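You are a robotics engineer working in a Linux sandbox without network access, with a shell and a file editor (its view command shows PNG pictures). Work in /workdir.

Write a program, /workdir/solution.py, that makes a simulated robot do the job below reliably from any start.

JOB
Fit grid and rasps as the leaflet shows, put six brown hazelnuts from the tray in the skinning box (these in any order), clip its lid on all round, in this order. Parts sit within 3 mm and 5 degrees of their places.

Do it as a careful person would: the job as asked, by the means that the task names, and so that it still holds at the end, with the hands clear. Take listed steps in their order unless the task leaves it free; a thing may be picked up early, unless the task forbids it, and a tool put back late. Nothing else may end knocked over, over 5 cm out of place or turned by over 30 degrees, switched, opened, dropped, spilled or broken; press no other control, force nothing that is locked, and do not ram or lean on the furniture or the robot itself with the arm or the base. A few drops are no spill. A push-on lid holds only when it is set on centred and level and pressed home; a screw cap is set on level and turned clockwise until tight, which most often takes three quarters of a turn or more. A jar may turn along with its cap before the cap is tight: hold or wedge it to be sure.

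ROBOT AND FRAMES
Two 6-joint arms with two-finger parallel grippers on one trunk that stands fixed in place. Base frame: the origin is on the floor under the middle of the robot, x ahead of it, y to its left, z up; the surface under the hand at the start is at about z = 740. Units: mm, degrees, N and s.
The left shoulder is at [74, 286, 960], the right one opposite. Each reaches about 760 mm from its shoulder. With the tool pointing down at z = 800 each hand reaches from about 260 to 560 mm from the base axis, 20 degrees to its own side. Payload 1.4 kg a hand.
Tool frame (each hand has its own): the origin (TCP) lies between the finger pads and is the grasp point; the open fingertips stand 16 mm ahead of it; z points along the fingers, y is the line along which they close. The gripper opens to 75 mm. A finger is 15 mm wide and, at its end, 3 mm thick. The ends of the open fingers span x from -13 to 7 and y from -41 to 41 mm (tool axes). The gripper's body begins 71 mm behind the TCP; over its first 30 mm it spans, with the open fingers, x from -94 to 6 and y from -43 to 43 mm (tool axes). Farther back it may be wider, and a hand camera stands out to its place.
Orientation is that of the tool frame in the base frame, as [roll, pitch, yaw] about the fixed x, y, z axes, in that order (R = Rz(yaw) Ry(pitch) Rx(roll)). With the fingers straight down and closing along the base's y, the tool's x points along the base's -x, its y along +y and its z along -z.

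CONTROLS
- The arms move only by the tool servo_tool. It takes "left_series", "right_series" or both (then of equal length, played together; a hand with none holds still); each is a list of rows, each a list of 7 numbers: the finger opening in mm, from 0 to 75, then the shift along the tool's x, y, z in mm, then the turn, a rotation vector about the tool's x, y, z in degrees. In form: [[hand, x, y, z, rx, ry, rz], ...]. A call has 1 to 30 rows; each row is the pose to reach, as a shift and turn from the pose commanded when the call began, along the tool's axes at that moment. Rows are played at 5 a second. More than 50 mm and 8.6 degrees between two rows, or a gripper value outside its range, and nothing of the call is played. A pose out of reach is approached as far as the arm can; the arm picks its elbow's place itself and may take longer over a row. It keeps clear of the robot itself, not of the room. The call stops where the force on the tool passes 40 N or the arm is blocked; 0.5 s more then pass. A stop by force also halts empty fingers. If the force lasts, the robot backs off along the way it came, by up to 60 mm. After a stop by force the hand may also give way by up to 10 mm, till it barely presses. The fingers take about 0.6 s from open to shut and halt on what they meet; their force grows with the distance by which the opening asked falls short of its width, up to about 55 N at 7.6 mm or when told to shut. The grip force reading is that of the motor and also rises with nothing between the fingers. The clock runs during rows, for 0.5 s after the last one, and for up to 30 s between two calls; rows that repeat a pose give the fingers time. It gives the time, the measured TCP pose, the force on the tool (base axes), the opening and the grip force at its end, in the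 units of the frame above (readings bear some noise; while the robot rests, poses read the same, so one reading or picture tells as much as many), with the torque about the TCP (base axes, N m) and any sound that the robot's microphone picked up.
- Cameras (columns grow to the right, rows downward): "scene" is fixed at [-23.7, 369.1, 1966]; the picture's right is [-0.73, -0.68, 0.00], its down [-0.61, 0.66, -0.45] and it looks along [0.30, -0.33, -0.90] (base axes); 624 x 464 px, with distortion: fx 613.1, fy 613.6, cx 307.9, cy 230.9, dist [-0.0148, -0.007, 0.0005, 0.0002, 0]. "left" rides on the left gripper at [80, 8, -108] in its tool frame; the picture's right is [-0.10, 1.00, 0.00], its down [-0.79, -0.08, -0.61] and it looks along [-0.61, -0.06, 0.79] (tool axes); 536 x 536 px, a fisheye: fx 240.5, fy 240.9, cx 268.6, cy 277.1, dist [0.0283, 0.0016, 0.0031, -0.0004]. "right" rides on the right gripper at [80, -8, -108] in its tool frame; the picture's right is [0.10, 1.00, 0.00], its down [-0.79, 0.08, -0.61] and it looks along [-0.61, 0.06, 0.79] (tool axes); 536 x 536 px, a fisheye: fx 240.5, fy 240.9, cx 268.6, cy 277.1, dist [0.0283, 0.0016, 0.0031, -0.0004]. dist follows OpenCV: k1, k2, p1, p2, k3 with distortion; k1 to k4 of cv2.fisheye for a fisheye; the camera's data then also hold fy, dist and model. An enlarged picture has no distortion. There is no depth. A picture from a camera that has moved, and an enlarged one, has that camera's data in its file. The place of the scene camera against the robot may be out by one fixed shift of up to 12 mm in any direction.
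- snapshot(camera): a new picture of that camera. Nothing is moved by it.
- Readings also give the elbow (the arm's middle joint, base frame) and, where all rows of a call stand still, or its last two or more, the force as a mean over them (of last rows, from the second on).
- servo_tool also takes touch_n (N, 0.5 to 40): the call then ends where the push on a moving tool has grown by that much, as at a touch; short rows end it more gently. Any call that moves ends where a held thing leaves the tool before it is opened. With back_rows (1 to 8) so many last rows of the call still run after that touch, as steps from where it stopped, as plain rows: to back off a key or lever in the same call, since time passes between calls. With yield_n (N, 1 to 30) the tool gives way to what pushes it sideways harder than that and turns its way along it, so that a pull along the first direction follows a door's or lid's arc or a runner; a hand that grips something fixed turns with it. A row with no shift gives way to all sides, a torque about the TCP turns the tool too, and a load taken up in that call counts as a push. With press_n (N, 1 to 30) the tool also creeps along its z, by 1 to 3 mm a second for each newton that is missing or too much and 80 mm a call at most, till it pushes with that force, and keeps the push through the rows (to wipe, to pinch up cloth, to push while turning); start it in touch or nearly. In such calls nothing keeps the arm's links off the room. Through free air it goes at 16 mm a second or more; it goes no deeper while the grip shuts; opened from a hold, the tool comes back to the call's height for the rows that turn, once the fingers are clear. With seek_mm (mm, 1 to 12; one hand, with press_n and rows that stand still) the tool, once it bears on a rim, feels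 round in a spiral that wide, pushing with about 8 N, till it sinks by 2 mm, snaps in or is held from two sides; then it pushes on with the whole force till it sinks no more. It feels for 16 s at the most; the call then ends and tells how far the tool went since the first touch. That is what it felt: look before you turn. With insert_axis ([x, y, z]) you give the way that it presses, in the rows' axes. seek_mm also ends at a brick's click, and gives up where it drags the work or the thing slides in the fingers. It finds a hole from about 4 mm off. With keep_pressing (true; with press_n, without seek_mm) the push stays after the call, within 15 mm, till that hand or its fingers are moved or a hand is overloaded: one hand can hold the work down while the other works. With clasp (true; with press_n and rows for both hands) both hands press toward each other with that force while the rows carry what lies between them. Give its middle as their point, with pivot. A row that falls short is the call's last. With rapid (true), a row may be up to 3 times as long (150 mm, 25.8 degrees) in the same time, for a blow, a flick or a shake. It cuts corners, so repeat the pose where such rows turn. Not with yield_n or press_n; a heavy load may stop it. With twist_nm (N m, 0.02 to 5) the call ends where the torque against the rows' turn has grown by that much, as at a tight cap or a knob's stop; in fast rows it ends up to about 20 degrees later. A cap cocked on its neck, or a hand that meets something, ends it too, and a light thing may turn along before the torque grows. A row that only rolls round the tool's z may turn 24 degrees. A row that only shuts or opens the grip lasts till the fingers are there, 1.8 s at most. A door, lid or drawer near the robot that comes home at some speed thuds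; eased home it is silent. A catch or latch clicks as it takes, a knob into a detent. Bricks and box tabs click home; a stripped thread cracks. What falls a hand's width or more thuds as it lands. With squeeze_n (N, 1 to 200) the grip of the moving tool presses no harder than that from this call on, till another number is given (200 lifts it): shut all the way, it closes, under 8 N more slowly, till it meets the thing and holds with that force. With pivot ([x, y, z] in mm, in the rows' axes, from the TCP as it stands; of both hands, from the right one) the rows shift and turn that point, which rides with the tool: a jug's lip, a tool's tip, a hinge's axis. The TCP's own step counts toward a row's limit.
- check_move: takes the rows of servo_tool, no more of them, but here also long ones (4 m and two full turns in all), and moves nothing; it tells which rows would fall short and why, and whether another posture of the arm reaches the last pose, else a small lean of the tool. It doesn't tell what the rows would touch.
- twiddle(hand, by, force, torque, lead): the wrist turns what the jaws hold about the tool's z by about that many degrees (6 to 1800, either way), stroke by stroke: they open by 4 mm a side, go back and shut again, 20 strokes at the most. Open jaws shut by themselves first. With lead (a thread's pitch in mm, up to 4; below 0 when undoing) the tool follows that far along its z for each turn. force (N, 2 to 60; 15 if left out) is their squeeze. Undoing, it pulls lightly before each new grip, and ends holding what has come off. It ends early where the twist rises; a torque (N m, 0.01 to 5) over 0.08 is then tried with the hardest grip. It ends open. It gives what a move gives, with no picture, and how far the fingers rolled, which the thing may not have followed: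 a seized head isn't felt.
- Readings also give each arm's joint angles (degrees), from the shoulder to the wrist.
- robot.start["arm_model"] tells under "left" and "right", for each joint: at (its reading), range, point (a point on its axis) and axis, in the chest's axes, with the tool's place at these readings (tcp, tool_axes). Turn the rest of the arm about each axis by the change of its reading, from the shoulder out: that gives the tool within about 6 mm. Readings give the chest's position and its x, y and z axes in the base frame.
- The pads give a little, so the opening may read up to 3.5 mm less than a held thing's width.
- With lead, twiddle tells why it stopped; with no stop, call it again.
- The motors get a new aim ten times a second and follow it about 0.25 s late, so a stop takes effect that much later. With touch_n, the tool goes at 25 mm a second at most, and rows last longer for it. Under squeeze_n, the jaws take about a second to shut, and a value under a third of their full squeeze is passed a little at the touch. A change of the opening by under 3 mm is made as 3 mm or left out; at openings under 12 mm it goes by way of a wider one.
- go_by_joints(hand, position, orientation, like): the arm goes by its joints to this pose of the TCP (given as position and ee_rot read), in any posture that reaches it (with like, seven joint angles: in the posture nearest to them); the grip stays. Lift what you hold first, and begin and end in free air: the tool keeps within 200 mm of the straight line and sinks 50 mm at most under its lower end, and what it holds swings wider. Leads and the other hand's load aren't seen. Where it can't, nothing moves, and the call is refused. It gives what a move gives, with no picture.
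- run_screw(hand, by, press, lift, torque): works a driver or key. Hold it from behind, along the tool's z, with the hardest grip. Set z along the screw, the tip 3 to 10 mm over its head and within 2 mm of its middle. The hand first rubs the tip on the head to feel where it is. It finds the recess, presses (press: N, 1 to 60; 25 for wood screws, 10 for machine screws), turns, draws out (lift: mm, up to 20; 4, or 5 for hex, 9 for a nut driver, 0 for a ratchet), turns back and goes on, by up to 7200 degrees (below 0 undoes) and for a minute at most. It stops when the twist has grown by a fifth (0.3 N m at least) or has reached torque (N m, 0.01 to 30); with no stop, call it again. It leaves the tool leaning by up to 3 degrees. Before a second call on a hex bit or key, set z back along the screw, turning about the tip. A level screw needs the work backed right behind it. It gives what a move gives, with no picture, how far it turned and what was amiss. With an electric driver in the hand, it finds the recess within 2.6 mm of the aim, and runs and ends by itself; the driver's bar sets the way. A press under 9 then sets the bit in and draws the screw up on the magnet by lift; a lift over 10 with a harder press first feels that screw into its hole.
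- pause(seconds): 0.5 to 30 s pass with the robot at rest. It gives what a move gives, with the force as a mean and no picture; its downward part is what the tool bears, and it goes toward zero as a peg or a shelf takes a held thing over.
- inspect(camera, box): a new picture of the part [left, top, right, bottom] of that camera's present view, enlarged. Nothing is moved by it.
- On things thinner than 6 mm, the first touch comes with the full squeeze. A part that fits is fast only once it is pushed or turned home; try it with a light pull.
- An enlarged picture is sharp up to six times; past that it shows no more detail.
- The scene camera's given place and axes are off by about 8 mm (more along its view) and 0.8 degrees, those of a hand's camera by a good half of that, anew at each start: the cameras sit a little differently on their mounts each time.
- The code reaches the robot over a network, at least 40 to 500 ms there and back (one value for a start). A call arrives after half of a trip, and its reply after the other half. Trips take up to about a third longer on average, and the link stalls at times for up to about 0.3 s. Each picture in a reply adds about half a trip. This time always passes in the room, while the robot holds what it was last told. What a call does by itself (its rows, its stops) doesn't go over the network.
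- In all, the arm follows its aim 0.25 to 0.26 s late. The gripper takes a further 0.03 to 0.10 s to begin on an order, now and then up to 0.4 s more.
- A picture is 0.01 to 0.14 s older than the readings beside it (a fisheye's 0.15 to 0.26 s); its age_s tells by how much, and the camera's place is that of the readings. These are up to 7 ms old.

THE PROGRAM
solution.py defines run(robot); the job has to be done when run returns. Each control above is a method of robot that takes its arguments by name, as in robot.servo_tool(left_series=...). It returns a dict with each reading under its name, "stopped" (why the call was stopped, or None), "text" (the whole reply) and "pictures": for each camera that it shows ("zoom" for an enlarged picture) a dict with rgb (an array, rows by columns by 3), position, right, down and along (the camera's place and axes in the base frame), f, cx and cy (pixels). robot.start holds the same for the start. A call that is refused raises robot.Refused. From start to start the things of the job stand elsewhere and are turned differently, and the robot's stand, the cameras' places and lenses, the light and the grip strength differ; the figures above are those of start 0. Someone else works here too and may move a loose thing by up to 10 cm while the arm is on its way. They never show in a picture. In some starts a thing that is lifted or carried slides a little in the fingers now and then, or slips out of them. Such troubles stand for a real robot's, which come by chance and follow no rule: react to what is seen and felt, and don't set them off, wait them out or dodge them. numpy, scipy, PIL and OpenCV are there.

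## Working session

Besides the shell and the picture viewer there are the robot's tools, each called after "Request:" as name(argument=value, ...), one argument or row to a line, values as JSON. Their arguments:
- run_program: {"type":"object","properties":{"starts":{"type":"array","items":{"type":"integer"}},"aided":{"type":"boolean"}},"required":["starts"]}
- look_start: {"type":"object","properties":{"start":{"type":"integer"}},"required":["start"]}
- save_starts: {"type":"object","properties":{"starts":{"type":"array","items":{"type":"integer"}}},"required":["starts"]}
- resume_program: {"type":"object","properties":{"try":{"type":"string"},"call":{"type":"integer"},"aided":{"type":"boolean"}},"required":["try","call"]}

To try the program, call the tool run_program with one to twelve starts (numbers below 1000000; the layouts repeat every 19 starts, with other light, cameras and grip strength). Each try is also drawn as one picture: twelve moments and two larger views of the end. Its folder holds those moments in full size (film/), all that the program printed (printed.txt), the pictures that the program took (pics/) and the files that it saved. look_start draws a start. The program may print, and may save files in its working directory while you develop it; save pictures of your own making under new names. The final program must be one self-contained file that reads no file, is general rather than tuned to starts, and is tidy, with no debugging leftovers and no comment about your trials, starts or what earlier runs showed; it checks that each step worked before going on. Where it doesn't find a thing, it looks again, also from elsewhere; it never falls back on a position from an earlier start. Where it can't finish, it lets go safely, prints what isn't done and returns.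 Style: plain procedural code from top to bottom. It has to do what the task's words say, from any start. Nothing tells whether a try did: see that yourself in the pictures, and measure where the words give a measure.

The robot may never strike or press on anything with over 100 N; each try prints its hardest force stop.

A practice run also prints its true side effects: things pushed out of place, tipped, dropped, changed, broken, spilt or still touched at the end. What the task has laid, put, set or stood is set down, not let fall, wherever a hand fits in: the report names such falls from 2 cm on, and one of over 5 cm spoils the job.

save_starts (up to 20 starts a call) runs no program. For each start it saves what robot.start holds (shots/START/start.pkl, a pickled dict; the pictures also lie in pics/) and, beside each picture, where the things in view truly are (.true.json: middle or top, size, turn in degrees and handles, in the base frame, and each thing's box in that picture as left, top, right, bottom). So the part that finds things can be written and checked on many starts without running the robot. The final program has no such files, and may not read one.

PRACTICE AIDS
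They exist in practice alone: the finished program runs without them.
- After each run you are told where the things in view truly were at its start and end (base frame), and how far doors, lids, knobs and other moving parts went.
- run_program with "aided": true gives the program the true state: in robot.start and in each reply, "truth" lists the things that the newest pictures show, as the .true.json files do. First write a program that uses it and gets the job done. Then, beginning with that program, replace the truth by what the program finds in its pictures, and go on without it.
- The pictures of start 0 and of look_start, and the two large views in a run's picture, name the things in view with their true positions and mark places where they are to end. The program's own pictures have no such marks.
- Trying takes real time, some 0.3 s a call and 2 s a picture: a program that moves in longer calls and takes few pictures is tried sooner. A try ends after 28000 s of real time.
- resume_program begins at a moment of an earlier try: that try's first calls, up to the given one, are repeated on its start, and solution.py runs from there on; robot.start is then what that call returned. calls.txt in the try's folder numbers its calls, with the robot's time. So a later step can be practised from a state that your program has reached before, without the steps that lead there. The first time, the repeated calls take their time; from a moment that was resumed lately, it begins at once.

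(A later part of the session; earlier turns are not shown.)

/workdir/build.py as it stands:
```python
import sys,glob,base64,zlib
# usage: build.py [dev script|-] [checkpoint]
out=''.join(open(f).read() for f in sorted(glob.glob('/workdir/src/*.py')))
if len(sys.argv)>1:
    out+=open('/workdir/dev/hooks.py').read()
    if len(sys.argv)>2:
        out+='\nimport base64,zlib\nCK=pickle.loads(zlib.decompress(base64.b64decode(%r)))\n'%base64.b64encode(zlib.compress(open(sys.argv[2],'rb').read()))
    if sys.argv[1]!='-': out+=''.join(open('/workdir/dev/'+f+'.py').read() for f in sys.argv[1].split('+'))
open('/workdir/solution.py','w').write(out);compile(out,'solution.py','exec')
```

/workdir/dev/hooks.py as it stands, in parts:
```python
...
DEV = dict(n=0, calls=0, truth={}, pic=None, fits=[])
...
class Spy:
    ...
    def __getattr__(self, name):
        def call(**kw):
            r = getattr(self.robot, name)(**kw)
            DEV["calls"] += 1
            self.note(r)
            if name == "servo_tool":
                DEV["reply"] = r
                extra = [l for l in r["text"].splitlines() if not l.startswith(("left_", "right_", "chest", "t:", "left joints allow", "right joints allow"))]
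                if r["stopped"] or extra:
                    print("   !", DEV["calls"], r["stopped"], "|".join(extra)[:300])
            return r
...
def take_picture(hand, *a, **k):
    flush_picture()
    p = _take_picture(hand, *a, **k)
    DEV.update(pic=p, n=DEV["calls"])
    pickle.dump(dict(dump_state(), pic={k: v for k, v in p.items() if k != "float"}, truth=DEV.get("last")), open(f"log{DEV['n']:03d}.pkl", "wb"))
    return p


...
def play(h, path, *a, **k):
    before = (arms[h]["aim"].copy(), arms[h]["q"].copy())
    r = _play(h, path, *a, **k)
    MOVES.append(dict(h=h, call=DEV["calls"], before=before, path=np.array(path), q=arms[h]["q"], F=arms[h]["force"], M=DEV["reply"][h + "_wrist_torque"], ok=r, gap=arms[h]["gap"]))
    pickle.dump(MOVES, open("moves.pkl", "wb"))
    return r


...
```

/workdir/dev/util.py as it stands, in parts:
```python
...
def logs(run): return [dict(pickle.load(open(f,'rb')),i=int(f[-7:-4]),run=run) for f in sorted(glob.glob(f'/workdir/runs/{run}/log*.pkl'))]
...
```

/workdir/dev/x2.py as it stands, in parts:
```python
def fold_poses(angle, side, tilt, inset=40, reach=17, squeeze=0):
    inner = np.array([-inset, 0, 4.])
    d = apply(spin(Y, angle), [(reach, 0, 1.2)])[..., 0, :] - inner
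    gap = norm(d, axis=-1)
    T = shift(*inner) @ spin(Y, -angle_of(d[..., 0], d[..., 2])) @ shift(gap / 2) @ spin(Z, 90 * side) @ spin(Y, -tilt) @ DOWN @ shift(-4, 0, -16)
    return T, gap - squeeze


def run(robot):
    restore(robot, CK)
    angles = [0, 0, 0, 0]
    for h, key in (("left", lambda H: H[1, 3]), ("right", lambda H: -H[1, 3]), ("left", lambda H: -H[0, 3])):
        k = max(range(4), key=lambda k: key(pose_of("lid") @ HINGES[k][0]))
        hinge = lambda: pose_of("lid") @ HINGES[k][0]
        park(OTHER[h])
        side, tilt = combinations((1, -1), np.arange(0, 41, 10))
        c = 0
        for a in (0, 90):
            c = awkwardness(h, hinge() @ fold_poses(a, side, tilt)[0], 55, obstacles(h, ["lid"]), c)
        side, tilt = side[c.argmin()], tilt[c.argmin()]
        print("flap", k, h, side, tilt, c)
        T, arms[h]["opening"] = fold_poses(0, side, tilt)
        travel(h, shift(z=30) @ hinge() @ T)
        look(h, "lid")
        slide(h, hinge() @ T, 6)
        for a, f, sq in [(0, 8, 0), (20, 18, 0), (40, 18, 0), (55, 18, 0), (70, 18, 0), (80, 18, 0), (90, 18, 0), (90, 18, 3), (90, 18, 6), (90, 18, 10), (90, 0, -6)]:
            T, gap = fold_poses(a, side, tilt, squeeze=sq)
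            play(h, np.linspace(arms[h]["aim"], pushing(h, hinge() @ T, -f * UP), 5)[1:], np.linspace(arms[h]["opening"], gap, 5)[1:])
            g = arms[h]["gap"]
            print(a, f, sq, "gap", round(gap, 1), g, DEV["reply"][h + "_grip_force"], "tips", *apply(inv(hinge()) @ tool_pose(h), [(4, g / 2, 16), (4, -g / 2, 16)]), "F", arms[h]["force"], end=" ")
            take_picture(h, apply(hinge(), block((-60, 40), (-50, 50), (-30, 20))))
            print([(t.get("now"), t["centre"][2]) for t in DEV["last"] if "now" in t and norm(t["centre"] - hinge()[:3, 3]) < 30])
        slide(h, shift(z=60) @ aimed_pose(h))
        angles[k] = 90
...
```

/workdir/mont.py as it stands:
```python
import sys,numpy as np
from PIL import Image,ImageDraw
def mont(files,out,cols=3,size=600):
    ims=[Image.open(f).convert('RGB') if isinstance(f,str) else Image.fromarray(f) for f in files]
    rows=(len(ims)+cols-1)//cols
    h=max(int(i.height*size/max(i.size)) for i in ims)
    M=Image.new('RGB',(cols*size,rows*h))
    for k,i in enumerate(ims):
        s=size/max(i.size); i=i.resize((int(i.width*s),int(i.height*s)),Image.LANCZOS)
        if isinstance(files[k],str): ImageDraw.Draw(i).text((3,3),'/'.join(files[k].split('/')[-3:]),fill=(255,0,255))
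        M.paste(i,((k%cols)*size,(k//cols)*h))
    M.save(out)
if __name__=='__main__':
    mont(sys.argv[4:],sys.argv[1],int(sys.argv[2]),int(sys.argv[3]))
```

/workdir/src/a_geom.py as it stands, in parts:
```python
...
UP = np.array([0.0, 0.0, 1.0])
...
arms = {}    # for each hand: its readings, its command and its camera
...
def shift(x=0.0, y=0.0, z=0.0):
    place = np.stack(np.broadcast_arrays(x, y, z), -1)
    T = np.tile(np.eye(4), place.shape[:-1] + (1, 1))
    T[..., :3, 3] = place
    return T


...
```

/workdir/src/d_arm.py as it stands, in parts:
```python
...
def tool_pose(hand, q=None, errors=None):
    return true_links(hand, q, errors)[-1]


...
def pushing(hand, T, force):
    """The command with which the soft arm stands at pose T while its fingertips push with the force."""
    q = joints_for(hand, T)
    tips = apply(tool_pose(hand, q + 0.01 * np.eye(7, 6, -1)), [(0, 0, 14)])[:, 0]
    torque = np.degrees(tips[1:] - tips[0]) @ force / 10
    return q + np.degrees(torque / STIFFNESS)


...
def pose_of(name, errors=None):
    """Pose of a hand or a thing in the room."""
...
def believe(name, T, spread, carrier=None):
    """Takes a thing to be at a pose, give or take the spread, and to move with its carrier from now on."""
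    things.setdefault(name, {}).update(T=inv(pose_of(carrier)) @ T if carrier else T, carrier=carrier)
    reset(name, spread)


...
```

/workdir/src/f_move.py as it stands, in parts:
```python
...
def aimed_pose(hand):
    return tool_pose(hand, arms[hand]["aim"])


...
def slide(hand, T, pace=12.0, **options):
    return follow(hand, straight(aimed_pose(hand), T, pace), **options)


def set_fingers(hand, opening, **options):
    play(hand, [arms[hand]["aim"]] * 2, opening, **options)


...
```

View /workdir/v/a.png

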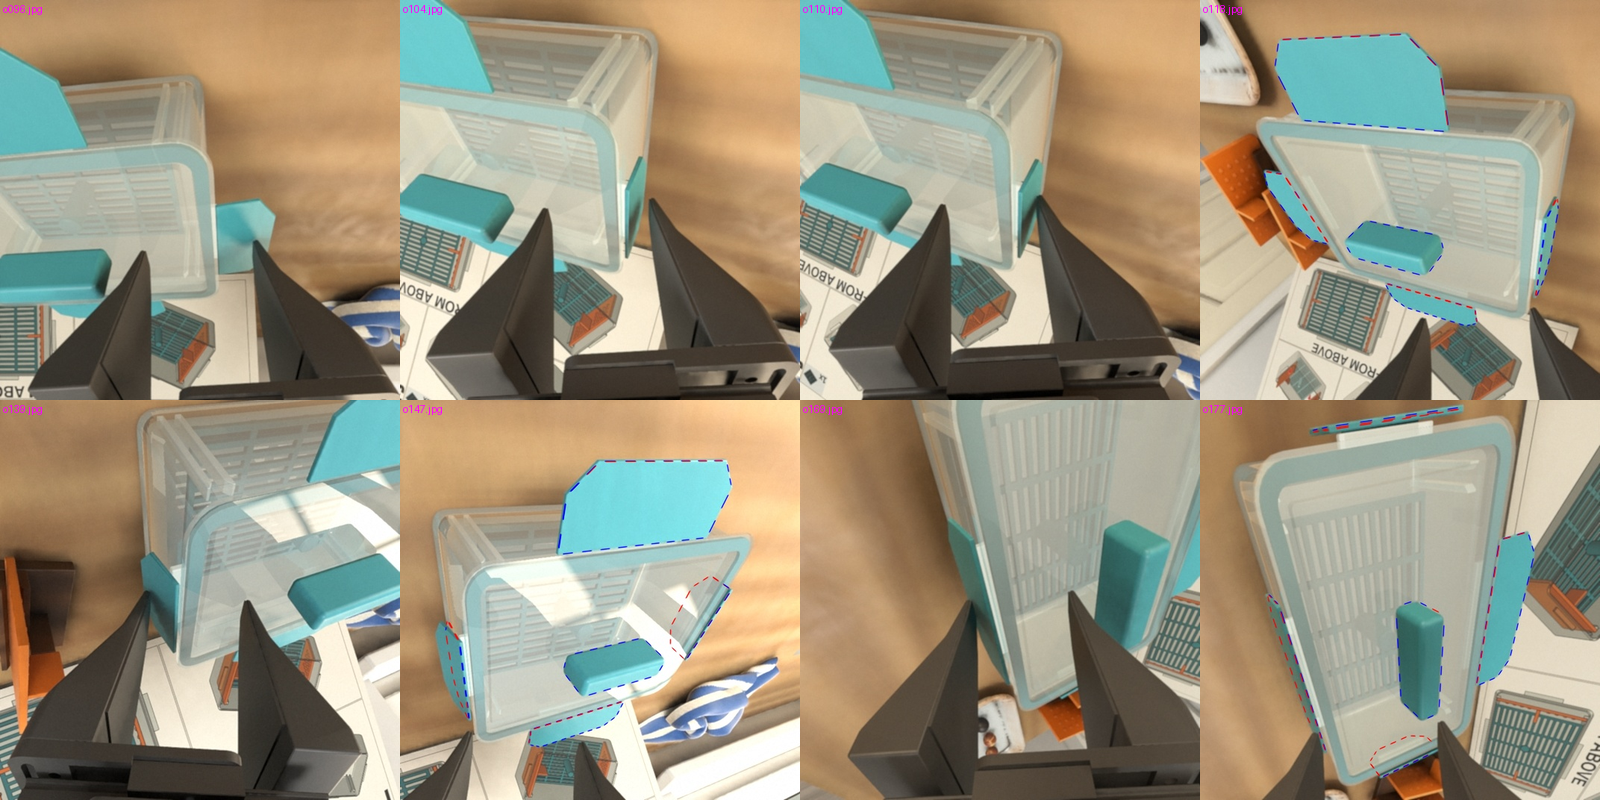

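```bash
cd /workdir/dev; python3 - <<'EOF'
from util import *
for l in logs('011_start0')[::2]:
    print(l['i'],*[(t['name'][13:17],[int(c) for c in t.get('pivot',t['centre'])],t.get('now',t.get('tilt'))) for t in sorted(l['truth'],key=lambda t:t['name']) if 'box' in t['name'] and 'inside' not in t['name']])
EOF
python3 - <<'EOF'
p='/workdir/dev/x2.py';s=open(p).read()
s=s.replace('''    angles = [0, 0, 0, 0]
''','''    angles = [0, 0, 0, 0]
    DEV["calls"] = 87
    h = "left"
    T = tool_pose(h)
    for f in (10, 20, 32, 0):
        play(h, np.linspace(arms[h]["aim"], pushing(h, T, -f * UP), 5)[1:])
        take_picture(h)
        print(f, (tool_pose(h) - T)[:3, 3], arms[h]["force"], [t["centre"][2] for t in DEV["last"] if "now" in t or "lid" in t["name"]])
    set_fingers(h, 36)
    believe("lid", pose_of("lid"), (1, 1, 1.5, .5, .5, 1), "box")
    slide(h, shift(z=60) @ aimed_pose(h))
''').replace("[(0, 8, 0), (20, 18, 0), (40, 18, 0), (55, 18, 0), (70, 18, 0), (80, 18, 0), (90, 18, 0), (90, 18, 3), (90, 18, 6), (90, 18, 10), (90, 0, -6)]","[(-10, 8, 0), (45, 15, 0), (70, 18, 0), (90, 18, 2), (90, 30, 6), (90, 0, -6)]").replace("fold_poses(0, side","fold_poses(-10, side")
open(p,'w').write(s)
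EOF
cd ..; python3 build.py x2 runs/006_start0/ck_084.pkl
```

```text
93 ('', [438, 41, 775], 0) ('back', [375, 41, 812], 0.1) ('fron', [500, 42, 812], 0.1) ('left', [439, -51, 812], 0.1) ('lid', [438, 41, 823], 0) ('righ', [437, 134, 812], 0.1)
98 ('', [438, 41, 775], 0) ('back', [375, 40, 812], 0.1) ('fron', [500, 42, 812], 0.1) ('left', [439, -51, 813], 0.1) ('lid', [438, 41, 823], 1) ('righ', [437, 134, 810], 30.3)
102 ('', [438, 41, 775], 0) ('back', [375, 40, 812], 0.1) ('fron', [500, 42, 812], 0.1) ('left', [439, -51, 813], 0.1) ('lid', [438, 41, 823], 1) ('righ', [436, 134, 810], 59.0)
106 ('', [438, 41, 775], 0) ('back', [375, 41, 812], 0.1) ('fron', [500, 42, 812], 0.1) ('left', [439, -51, 813], 0.1) ('lid', [438, 41, 823], 1) ('righ', [436, 134, 810], 90.0)
110 ('', [438, 41, 775], 0) ('back', [375, 41, 812], 0.1) ('fron', [500, 42, 812], 0.1) ('left', [439, -51, 813], 0.1) ('lid', [438, 41, 823], 1) ('righ', [436, 134, 810], 90.0)
114 ('', [438, 41, 775], 0) ('back', [375, 40, 812], 0.2) ('fron', [500, 42, 812], 0.2) ('left', [439, -51, 814], 0.2) ('lid', [437, 41, 823], 1) ('righ', [436, 133, 810], 90.0)
118 ('', [438, 41, 775], 0) ('back', [375, 39, 812], 0.2) ('fron', [500, 41, 812], 0.2) ('left', [439, -52, 814], 0.2) ('lid', [438, 40, 823], 1) ('righ', [436, 133, 811], 90.0)
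125 ('', [438, 41, 775], 0) ('back', [375, 39, 812], 0.2) ('fron', [500, 41, 812], 0.2) ('left', [439, -52, 814], 8.8) ('lid', [438, 40, 823], 1)
129 ('', [438, 41, 775], 0) ('back', [375, 39, 812], 0.2) ('fron', [500, 41, 812], 0.2) ('left', [439, -52, 814], 46.0) ('lid', [438, 40, 823], 1)
133 ('', [438, 41, 775], 0) ('back', [375, 39, 812], 0.2) ('fron', [500, 41, 812], 0.2) ('left', [439, -52, 814], 69.7) ('lid', [438, 40, 823], 1)
137 ('', [438, 41, 775], 0) ('back', [375, 39, 812], 0.3) ('fron', [500, 41, 812], 0.3) ('left', [439, -52, 813], 79.6) ('lid', [438, 40, 823], 1)
141 ('', [438, 41, 775], 0) ('back', [375, 39, 812], 0.3) ('fron', [500, 41, 812], 0.3) ('left', [439, -52, 813], 79.8) ('lid', [438, 40, 823], 1)
145 ('', [438, 41, 775], 0) ('back', [375, 40, 812], 0.3) ('fron', [500, 42, 812], 0.3) ('left', [439, -52, 814], 77.8) ('lid', [438, 41, 823], 1)
152 ('', [438, 41, 775], 0) ('back', [375, 40, 812], 0.3) ('fron', [500, 42, 812], 0.3) ('left', [439, -52, 814], 77.8) ('lid', [438, 41, 823], 1) ('righ', [436, 133, 811], 90.0)
157 ('', [438, 42, 775], 0) ('back', [375, 40, 812], 26.4) ('fron', [500, 42, 812], 0.3) ('left', [439, -52, 814], 77.9) ('lid', [438, 41, 823], 1) ('righ', [436, 133, 811], 90.0)
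161 ('', [438, 42, 775], 0) ('back', [375, 40, 812], 56.0) ('fron', [500, 42, 812], 0.4) ('left', [439, -52, 814], 77.9) ('lid', [438, 41, 823], 1) ('righ', [437, 133, 811], 90.0)
165 ('', [438, 42, 775], 0) ('back', [375, 40, 812], 76.5) ('fron', [500, 42, 812], 0.4) ('left', [439, -52, 814], 78.0) ('lid', [438, 41, 823], 1) ('righ', [437, 133, 811], 90.0)
169 ('', [438, 42, 775], 0) ('back', [375, 40, 812], 87.4) ('fron', [500, 42, 812], 0.4) ('left', [439, -52, 814], 78.0) ('lid', [438, 41, 823], 1) ('righ', [437, 133, 811], 90.0)
173 ('', [438, 42, 775], 0) ('back', [376, 40, 812], 87.7) ('fron', [501, 42, 812], 0.5) ('left', [440, -51, 814], 77.9) ('lid', [438, 41, 823], 1) ('righ', [437, 134, 811], 90.0)
177 ('', [439, 42, 775], 0) ('back', [376, 40, 812], 90.0) ('fron', [501, 42, 812], 0.5) ('left', [440, -51, 812], 87.7) ('lid', [439, 41, 823], 0) ('righ', [437, 134, 812], 90.0)
```

Request:
resume_program(
  try="006_start0",
  call=84,
  aided=true,
)

```text
start 0: the program ran to its end; ended at 198 s after 69 calls; force stops 0; side effects: none; picture: runs/012_start0/film.png
truly, at the start (base frame, mm): skinning box middle [437.0, 41.0, 775.0], turned -90.0 degrees; grid middle [281.0, 40.0, 764.0], turned -85.0 degrees; rasp plate middle [491.0, -122.0, 776.0], turned -110.0 degrees; rasp plate middle [471.0, -179.0, 776.0], turned -110.0 degrees; brown hazelnut middle [352.0, -242.0, 749.0], turned 151.0 degrees; skinning box inside top [437.0, 41.0, 755.0], turned -90.0 degrees; brown hazelnut middle [295.0, -240.0, 749.0], turned 16.0 degrees; brown hazelnut middle [356.0, -205.0, 749.0], turned -100.0 degrees; brown hazelnut middle [325.0, -222.0, 749.0], turned 127.0 degrees; brown hazelnut middle [326.0, -182.0, 749.0], turned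 -63.0 degrees; brown hazelnut middle [295.0, -158.0, 749.0], turned 124.0 degrees; skinning box lid middle [464.0, 268.0, 757.0], turned -174.0 degrees; burnt hazelnut middle [290.0, -200.0, 749.0], turned 179.0 degrees; tray middle [322.0, -203.0, 748.0], turned -90.0 degrees; burnt hazelnut middle [354.0, -163.0, 749.0], turned -116.0 degrees; skinning box right clip middle [361.0, 257.0, 746.0], turned to 0.0 degrees (shut 0.0, open 90.0)
truly, at the end (base frame, mm): skinning box middle [439.0, 46.0, 775.0], turned -89.0 degrees; grid middle [440.0, 45.0, 768.0], turned -89.0 degrees; rasp plate middle [491.0, -122.0, 776.0], turned -110.0 degrees; rasp plate middle [471.0, -179.0, 776.0], turned -110.0 degrees; brown hazelnut middle [352.0, -242.0, 749.0], turned 151.0 degrees; skinning box inside top [439.0, 46.0, 755.0], turned -89.0 degrees; brown hazelnut middle [295.0, -240.0, 749.0], turned 16.0 degrees; brown hazelnut middle [356.0, -205.0, 749.0], turned -100.0 degrees; brown hazelnut middle [325.0, -222.0, 749.0], turned 127.0 degrees; brown hazelnut middle [326.0, -182.0, 749.0], turned -63.0 degrees; brown hazelnut middle [295.0, -158.0, 749.0], turned 124.0 degrees; skinning box lid middle [439.0, 46.0, 822.0], turned 92.0 degrees; skinning box back clip middle [377.0, 44.0, 800.0], turned to 90.0 degrees (shut 0.0, open 90.0); skinning box left clip middle [442.0, -47.0, 800.0], turned to 90.0 degrees (shut 0.0, open 90.0); skinning box right clip middle [437.0, 138.0, 800.0], turned to 90.0 degrees (shut 0.0, open 90.0); skinning box front clip middle [513.0, 48.0, 811.0], turned to 0.2 degrees (shut 0.0, open 90.0)
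truly, parts that move: skinning box right clip turns from 0 (shut) to 90 (open) degrees: 0 at the start, 0 to 90 on the way, 90 at the end; skinning box front clip turns from 0 (shut) to 90 (open) degrees: 0 at the start, 0 to 0.2 on the way, 0.2 at the end; skinning box back clip turns from 0 (shut) to 90 (open) degrees: 0 at the start, 0 to 90 on the way, 90 at the end; skinning box left clip turns from 0 (shut) to 90 (open) degrees: 0 at the start, 0 to 90 on the way, 90 at the end
6  0.1 -0.1 -0.1  0.1]
-10 8 0 gap 56.5 56.1 0.1 tips [-39.3  -0.4   2.8] [16.8 -0.8  2.7] F [2.1 0.7 7.7] [(0.2, 811.0)]
45 15 0 gap 55.0 56.4 0.9 tips [-38.2  -3.   -0.2] [ 16.2  -3.5 -15. ] F [ 0.4  0.  14.1] [(44.7, 803.0)]
70 18 0 gap 50.9 51.6 3.7 tips [-37.2  -3.9  -1.9] [ 10.7  -4.4 -21.1] F [ 0.4 -0.3 15.5] [(66.3, 801.0)]
90 18 2 gap 44.2 44.8 5.7 tips [-37.   -3.8  -2.2] [  3.1  -4.5 -22.2] F [ 0.5  0.4 14.6] [(90.0, 800.0)]
   ! 128 stopped in row 5 (right hand): the arm was blocked (hand on something outside); the commanded pose is now the measured one stops so far: 1|stopped in row 5 (right hand): the arm was blocked (hand on something outside); the commanded pose is now the measured one
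90 30 6 gap 40.2 40.1 0.1 tips [-38.5   2.1   4.3] [ -3.4   1.6 -15. ] F [-0.2 -1.8  3.2] [(90.0, 800.0)]
   ! 130 None stops so far: 1
90 0 -6 gap 52.2 52.3 0.1 tips [-41.4   1.    3.1] [  5.4   0.5 -20.3] F [-1.3 -1.8  2.8] [(90.0, 800.0)]
   ! 132 None stops so far: 1
   133 r lid: ok 0.78/73 s31 [ 4.9 -0.3  0.2 -0.1 -0.2  1.1]
   T box [439, 46, 775] -89.0 0; lid [439, 46, 822] 92.0 0; left clip   90.0; back clip   0.2; front clip   0.2;
   ! 134 None stops so far: 1
   ! 135 None stops so far: 1
flap 1 left 1 10 [2.6 2.4 2.4 2.6 3.1 inf inf inf inf inf]
   ! 136 None stops so far: 1
   ! 137 None stops so far: 1
   138 l lid: ok 0.82/73 s9 [ 2.9 -1.7 -0.1 -0.2 -0.2  0.6]
   ! 139 None stops so far: 1
   ! 140 None stops so far: 1
-10 8 0 gap 56.5 56.5 0.0 tips [-37.9   0.9   3. ] [18.6  0.8  3.5] F [-4.2  2.7  6.2] [(0.2, 811.0)]
   ! 142 None stops so far: 1
45 15 0 gap 55.0 56.7 1.6 tips [-36.5  -0.4   1. ] [ 18.2  -0.6 -13.9] F [-0.2 -0.4 15.1] [(42.4, 803.0)]
   ! 144 None stops so far: 1
70 18 0 gap 50.9 51.7 2.5 tips [-34.9  -1.   -0.2] [ 13.2  -1.4 -19.1] F [-0.6  0.  16.6] [(63.3, 801.0)]
   ! 146 None stops so far: 1
90 18 2 gap 44.2 46.0 4.1 tips [-34.9  -0.9  -0.3] [  6.5  -1.5 -20.3] F [ 0.3 -1.3 16. ] [(90.0, 800.0)]
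   ! 148 None stops so far: 1
90 30 6 gap 40.2 43.1 14.7 tips [-30.3  -3.9  -8.2] [  8.7  -4.6 -26.5] F [ 2.1 -2.5 24.3] [(90.0, 800.0)]
   ! 150 None stops so far: 1
90 0 -6 gap 52.2 52.5 0.0 tips [-42.1  -1.8   6.1] [  4.7  -2.1 -17.7] F [-0.7  1.  -0.4] [(90.0, 800.0)]
   ! 152 None stops so far: 1
   153 l lid: ok 0.70/60 s19 [ 3.6 -2.7 -0.3 -0.2 -0.1  0.8]
   T box [439, 46, 775] -89.0 0; lid [439, 46, 822] 92.0 0; back clip   90.0; left clip   90.0; right clip   90.0; front clip   0.2;
== checkpoint three call 153 t 197.4
```

```bash
cd /workdir; sed -i 's/"left joints allow"/"stops so far", "stopped in", "left joints allow"/' dev/hooks.py; head -22 runs/012_start0/printed.txt | cut -c1-170
```

```text
10 [-0.7  0.1 -1.6] [-0.1  0.   8.3] [823.0, 812.0, 812.0, 812.0, 812.0]
   ! 90 None heard: snap
20 [-2.  -0.5 -4.2] [ 0.1 -0.2 18.1] [822.0, 811.0, 811.0, 811.0, 811.0]
32 [ -4.3   0.5 -10.1] [-0.6  0.  28.3] [822.0, 811.0, 811.0, 811.0, 811.0]
0 [-0.5  0.2 -0.6] [-3.5  0.4 -1.7] [822.0, 811.0, 811.0, 811.0, 811.0]
flap 0 left -1 20 [inf inf inf inf inf 2.7 2.4 2.3 2.4 2.7]
   99 l lid: ok 0.99/91 s1 [0.6 0.  0.1 0.3 0.4 0.1]
-10 8 0 gap 56.5 56.3 0.0 tips [15.2  1.8  3.1] [-41.1   1.7   3.5] F [-0.1  0.3  8.8] [(0.1, 811.0)]
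45 15 0 gap 55.0 56.6 1.5 tips [ 14.8   4.  -14.3] [-39.5   3.5   1.4] F [ 0.   0.2 13.7] [(49.7, 803.0)]
70 18 0 gap 50.9 51.7 3.9 tips [  8.9   4.7 -19.3] [-38.8   4.3   0.5] F [ 1.5 -0.2 15.8] [(71.9, 801.0)]
90 18 2 gap 44.2 46.0 12.4 tips [  2.7   4.8 -20.6] [-38.5   4.2  -0.1] F [ 0.8  1.3 16.7] [(90.0, 800.0)]
90 30 6 gap 40.2 45.5 26.5 tips [  4.2  10.4 -27.7] [-36.7   9.4  -7.7] F [ 1.5  0.3 25.1] [(90.0, 800.0)]
90 0 -6 gap 52.2 52.5 0.0 tips [  2.4   2.6 -19.1] [-44.1   2.4   5.2] F [-0.1 -0.4 -0.3] [(90.0, 800.0)]
   114 l lid: ok 0.85/83 s4 [-1.8  1.8  0.6  0.3  0.1 -0.4]
   T box [438, 41, 775] -90.0 0; lid [438, 41, 822] 91.0 0; right clip   90.0; back clip   0.2; front clip   0.2; left clip   0.1;
flap 2 right 1 20 [2.9 2.4 2.3 2.4 2.6 inf inf inf inf inf]
   118 r lid: ok 0.85/77 s1 [-0.2  0.6  0.1 -0.1 -0.1  0.1]
-10 8 0 gap 56.5 56.1 0.1 tips [-39.3  -0.4   2.8] [16.8 -0.8  2.7] F [2.1 0.7 7.7] [(0.2, 811.0)]
45 15 0 gap 55.0 56.4 0.9 tips [-38.2  -3.   -0.2] [ 16.2  -3.5 -15. ] F [ 0.4  0.  14.1] [(44.7, 803.0)]
70 18 0 gap 50.9 51.6 3.7 tips [-37.2  -3.9  -1.9] [ 10.7  -4.4 -21.1] F [ 0.4 -0.3 15.5] [(66.3, 801.0)]
90 18 2 gap 44.2 44.8 5.7 tips [-37.   -3.8  -2.2] [  3.1  -4.5 -22.2] F [ 0.5  0.4 14.6] [(90.0, 800.0)]
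   ! 128 stopped in row 5 (right hand): the arm was blocked (hand on something outside); the commanded pose is now the measured one stops so far: 1|stopped in row 5 (righ
```

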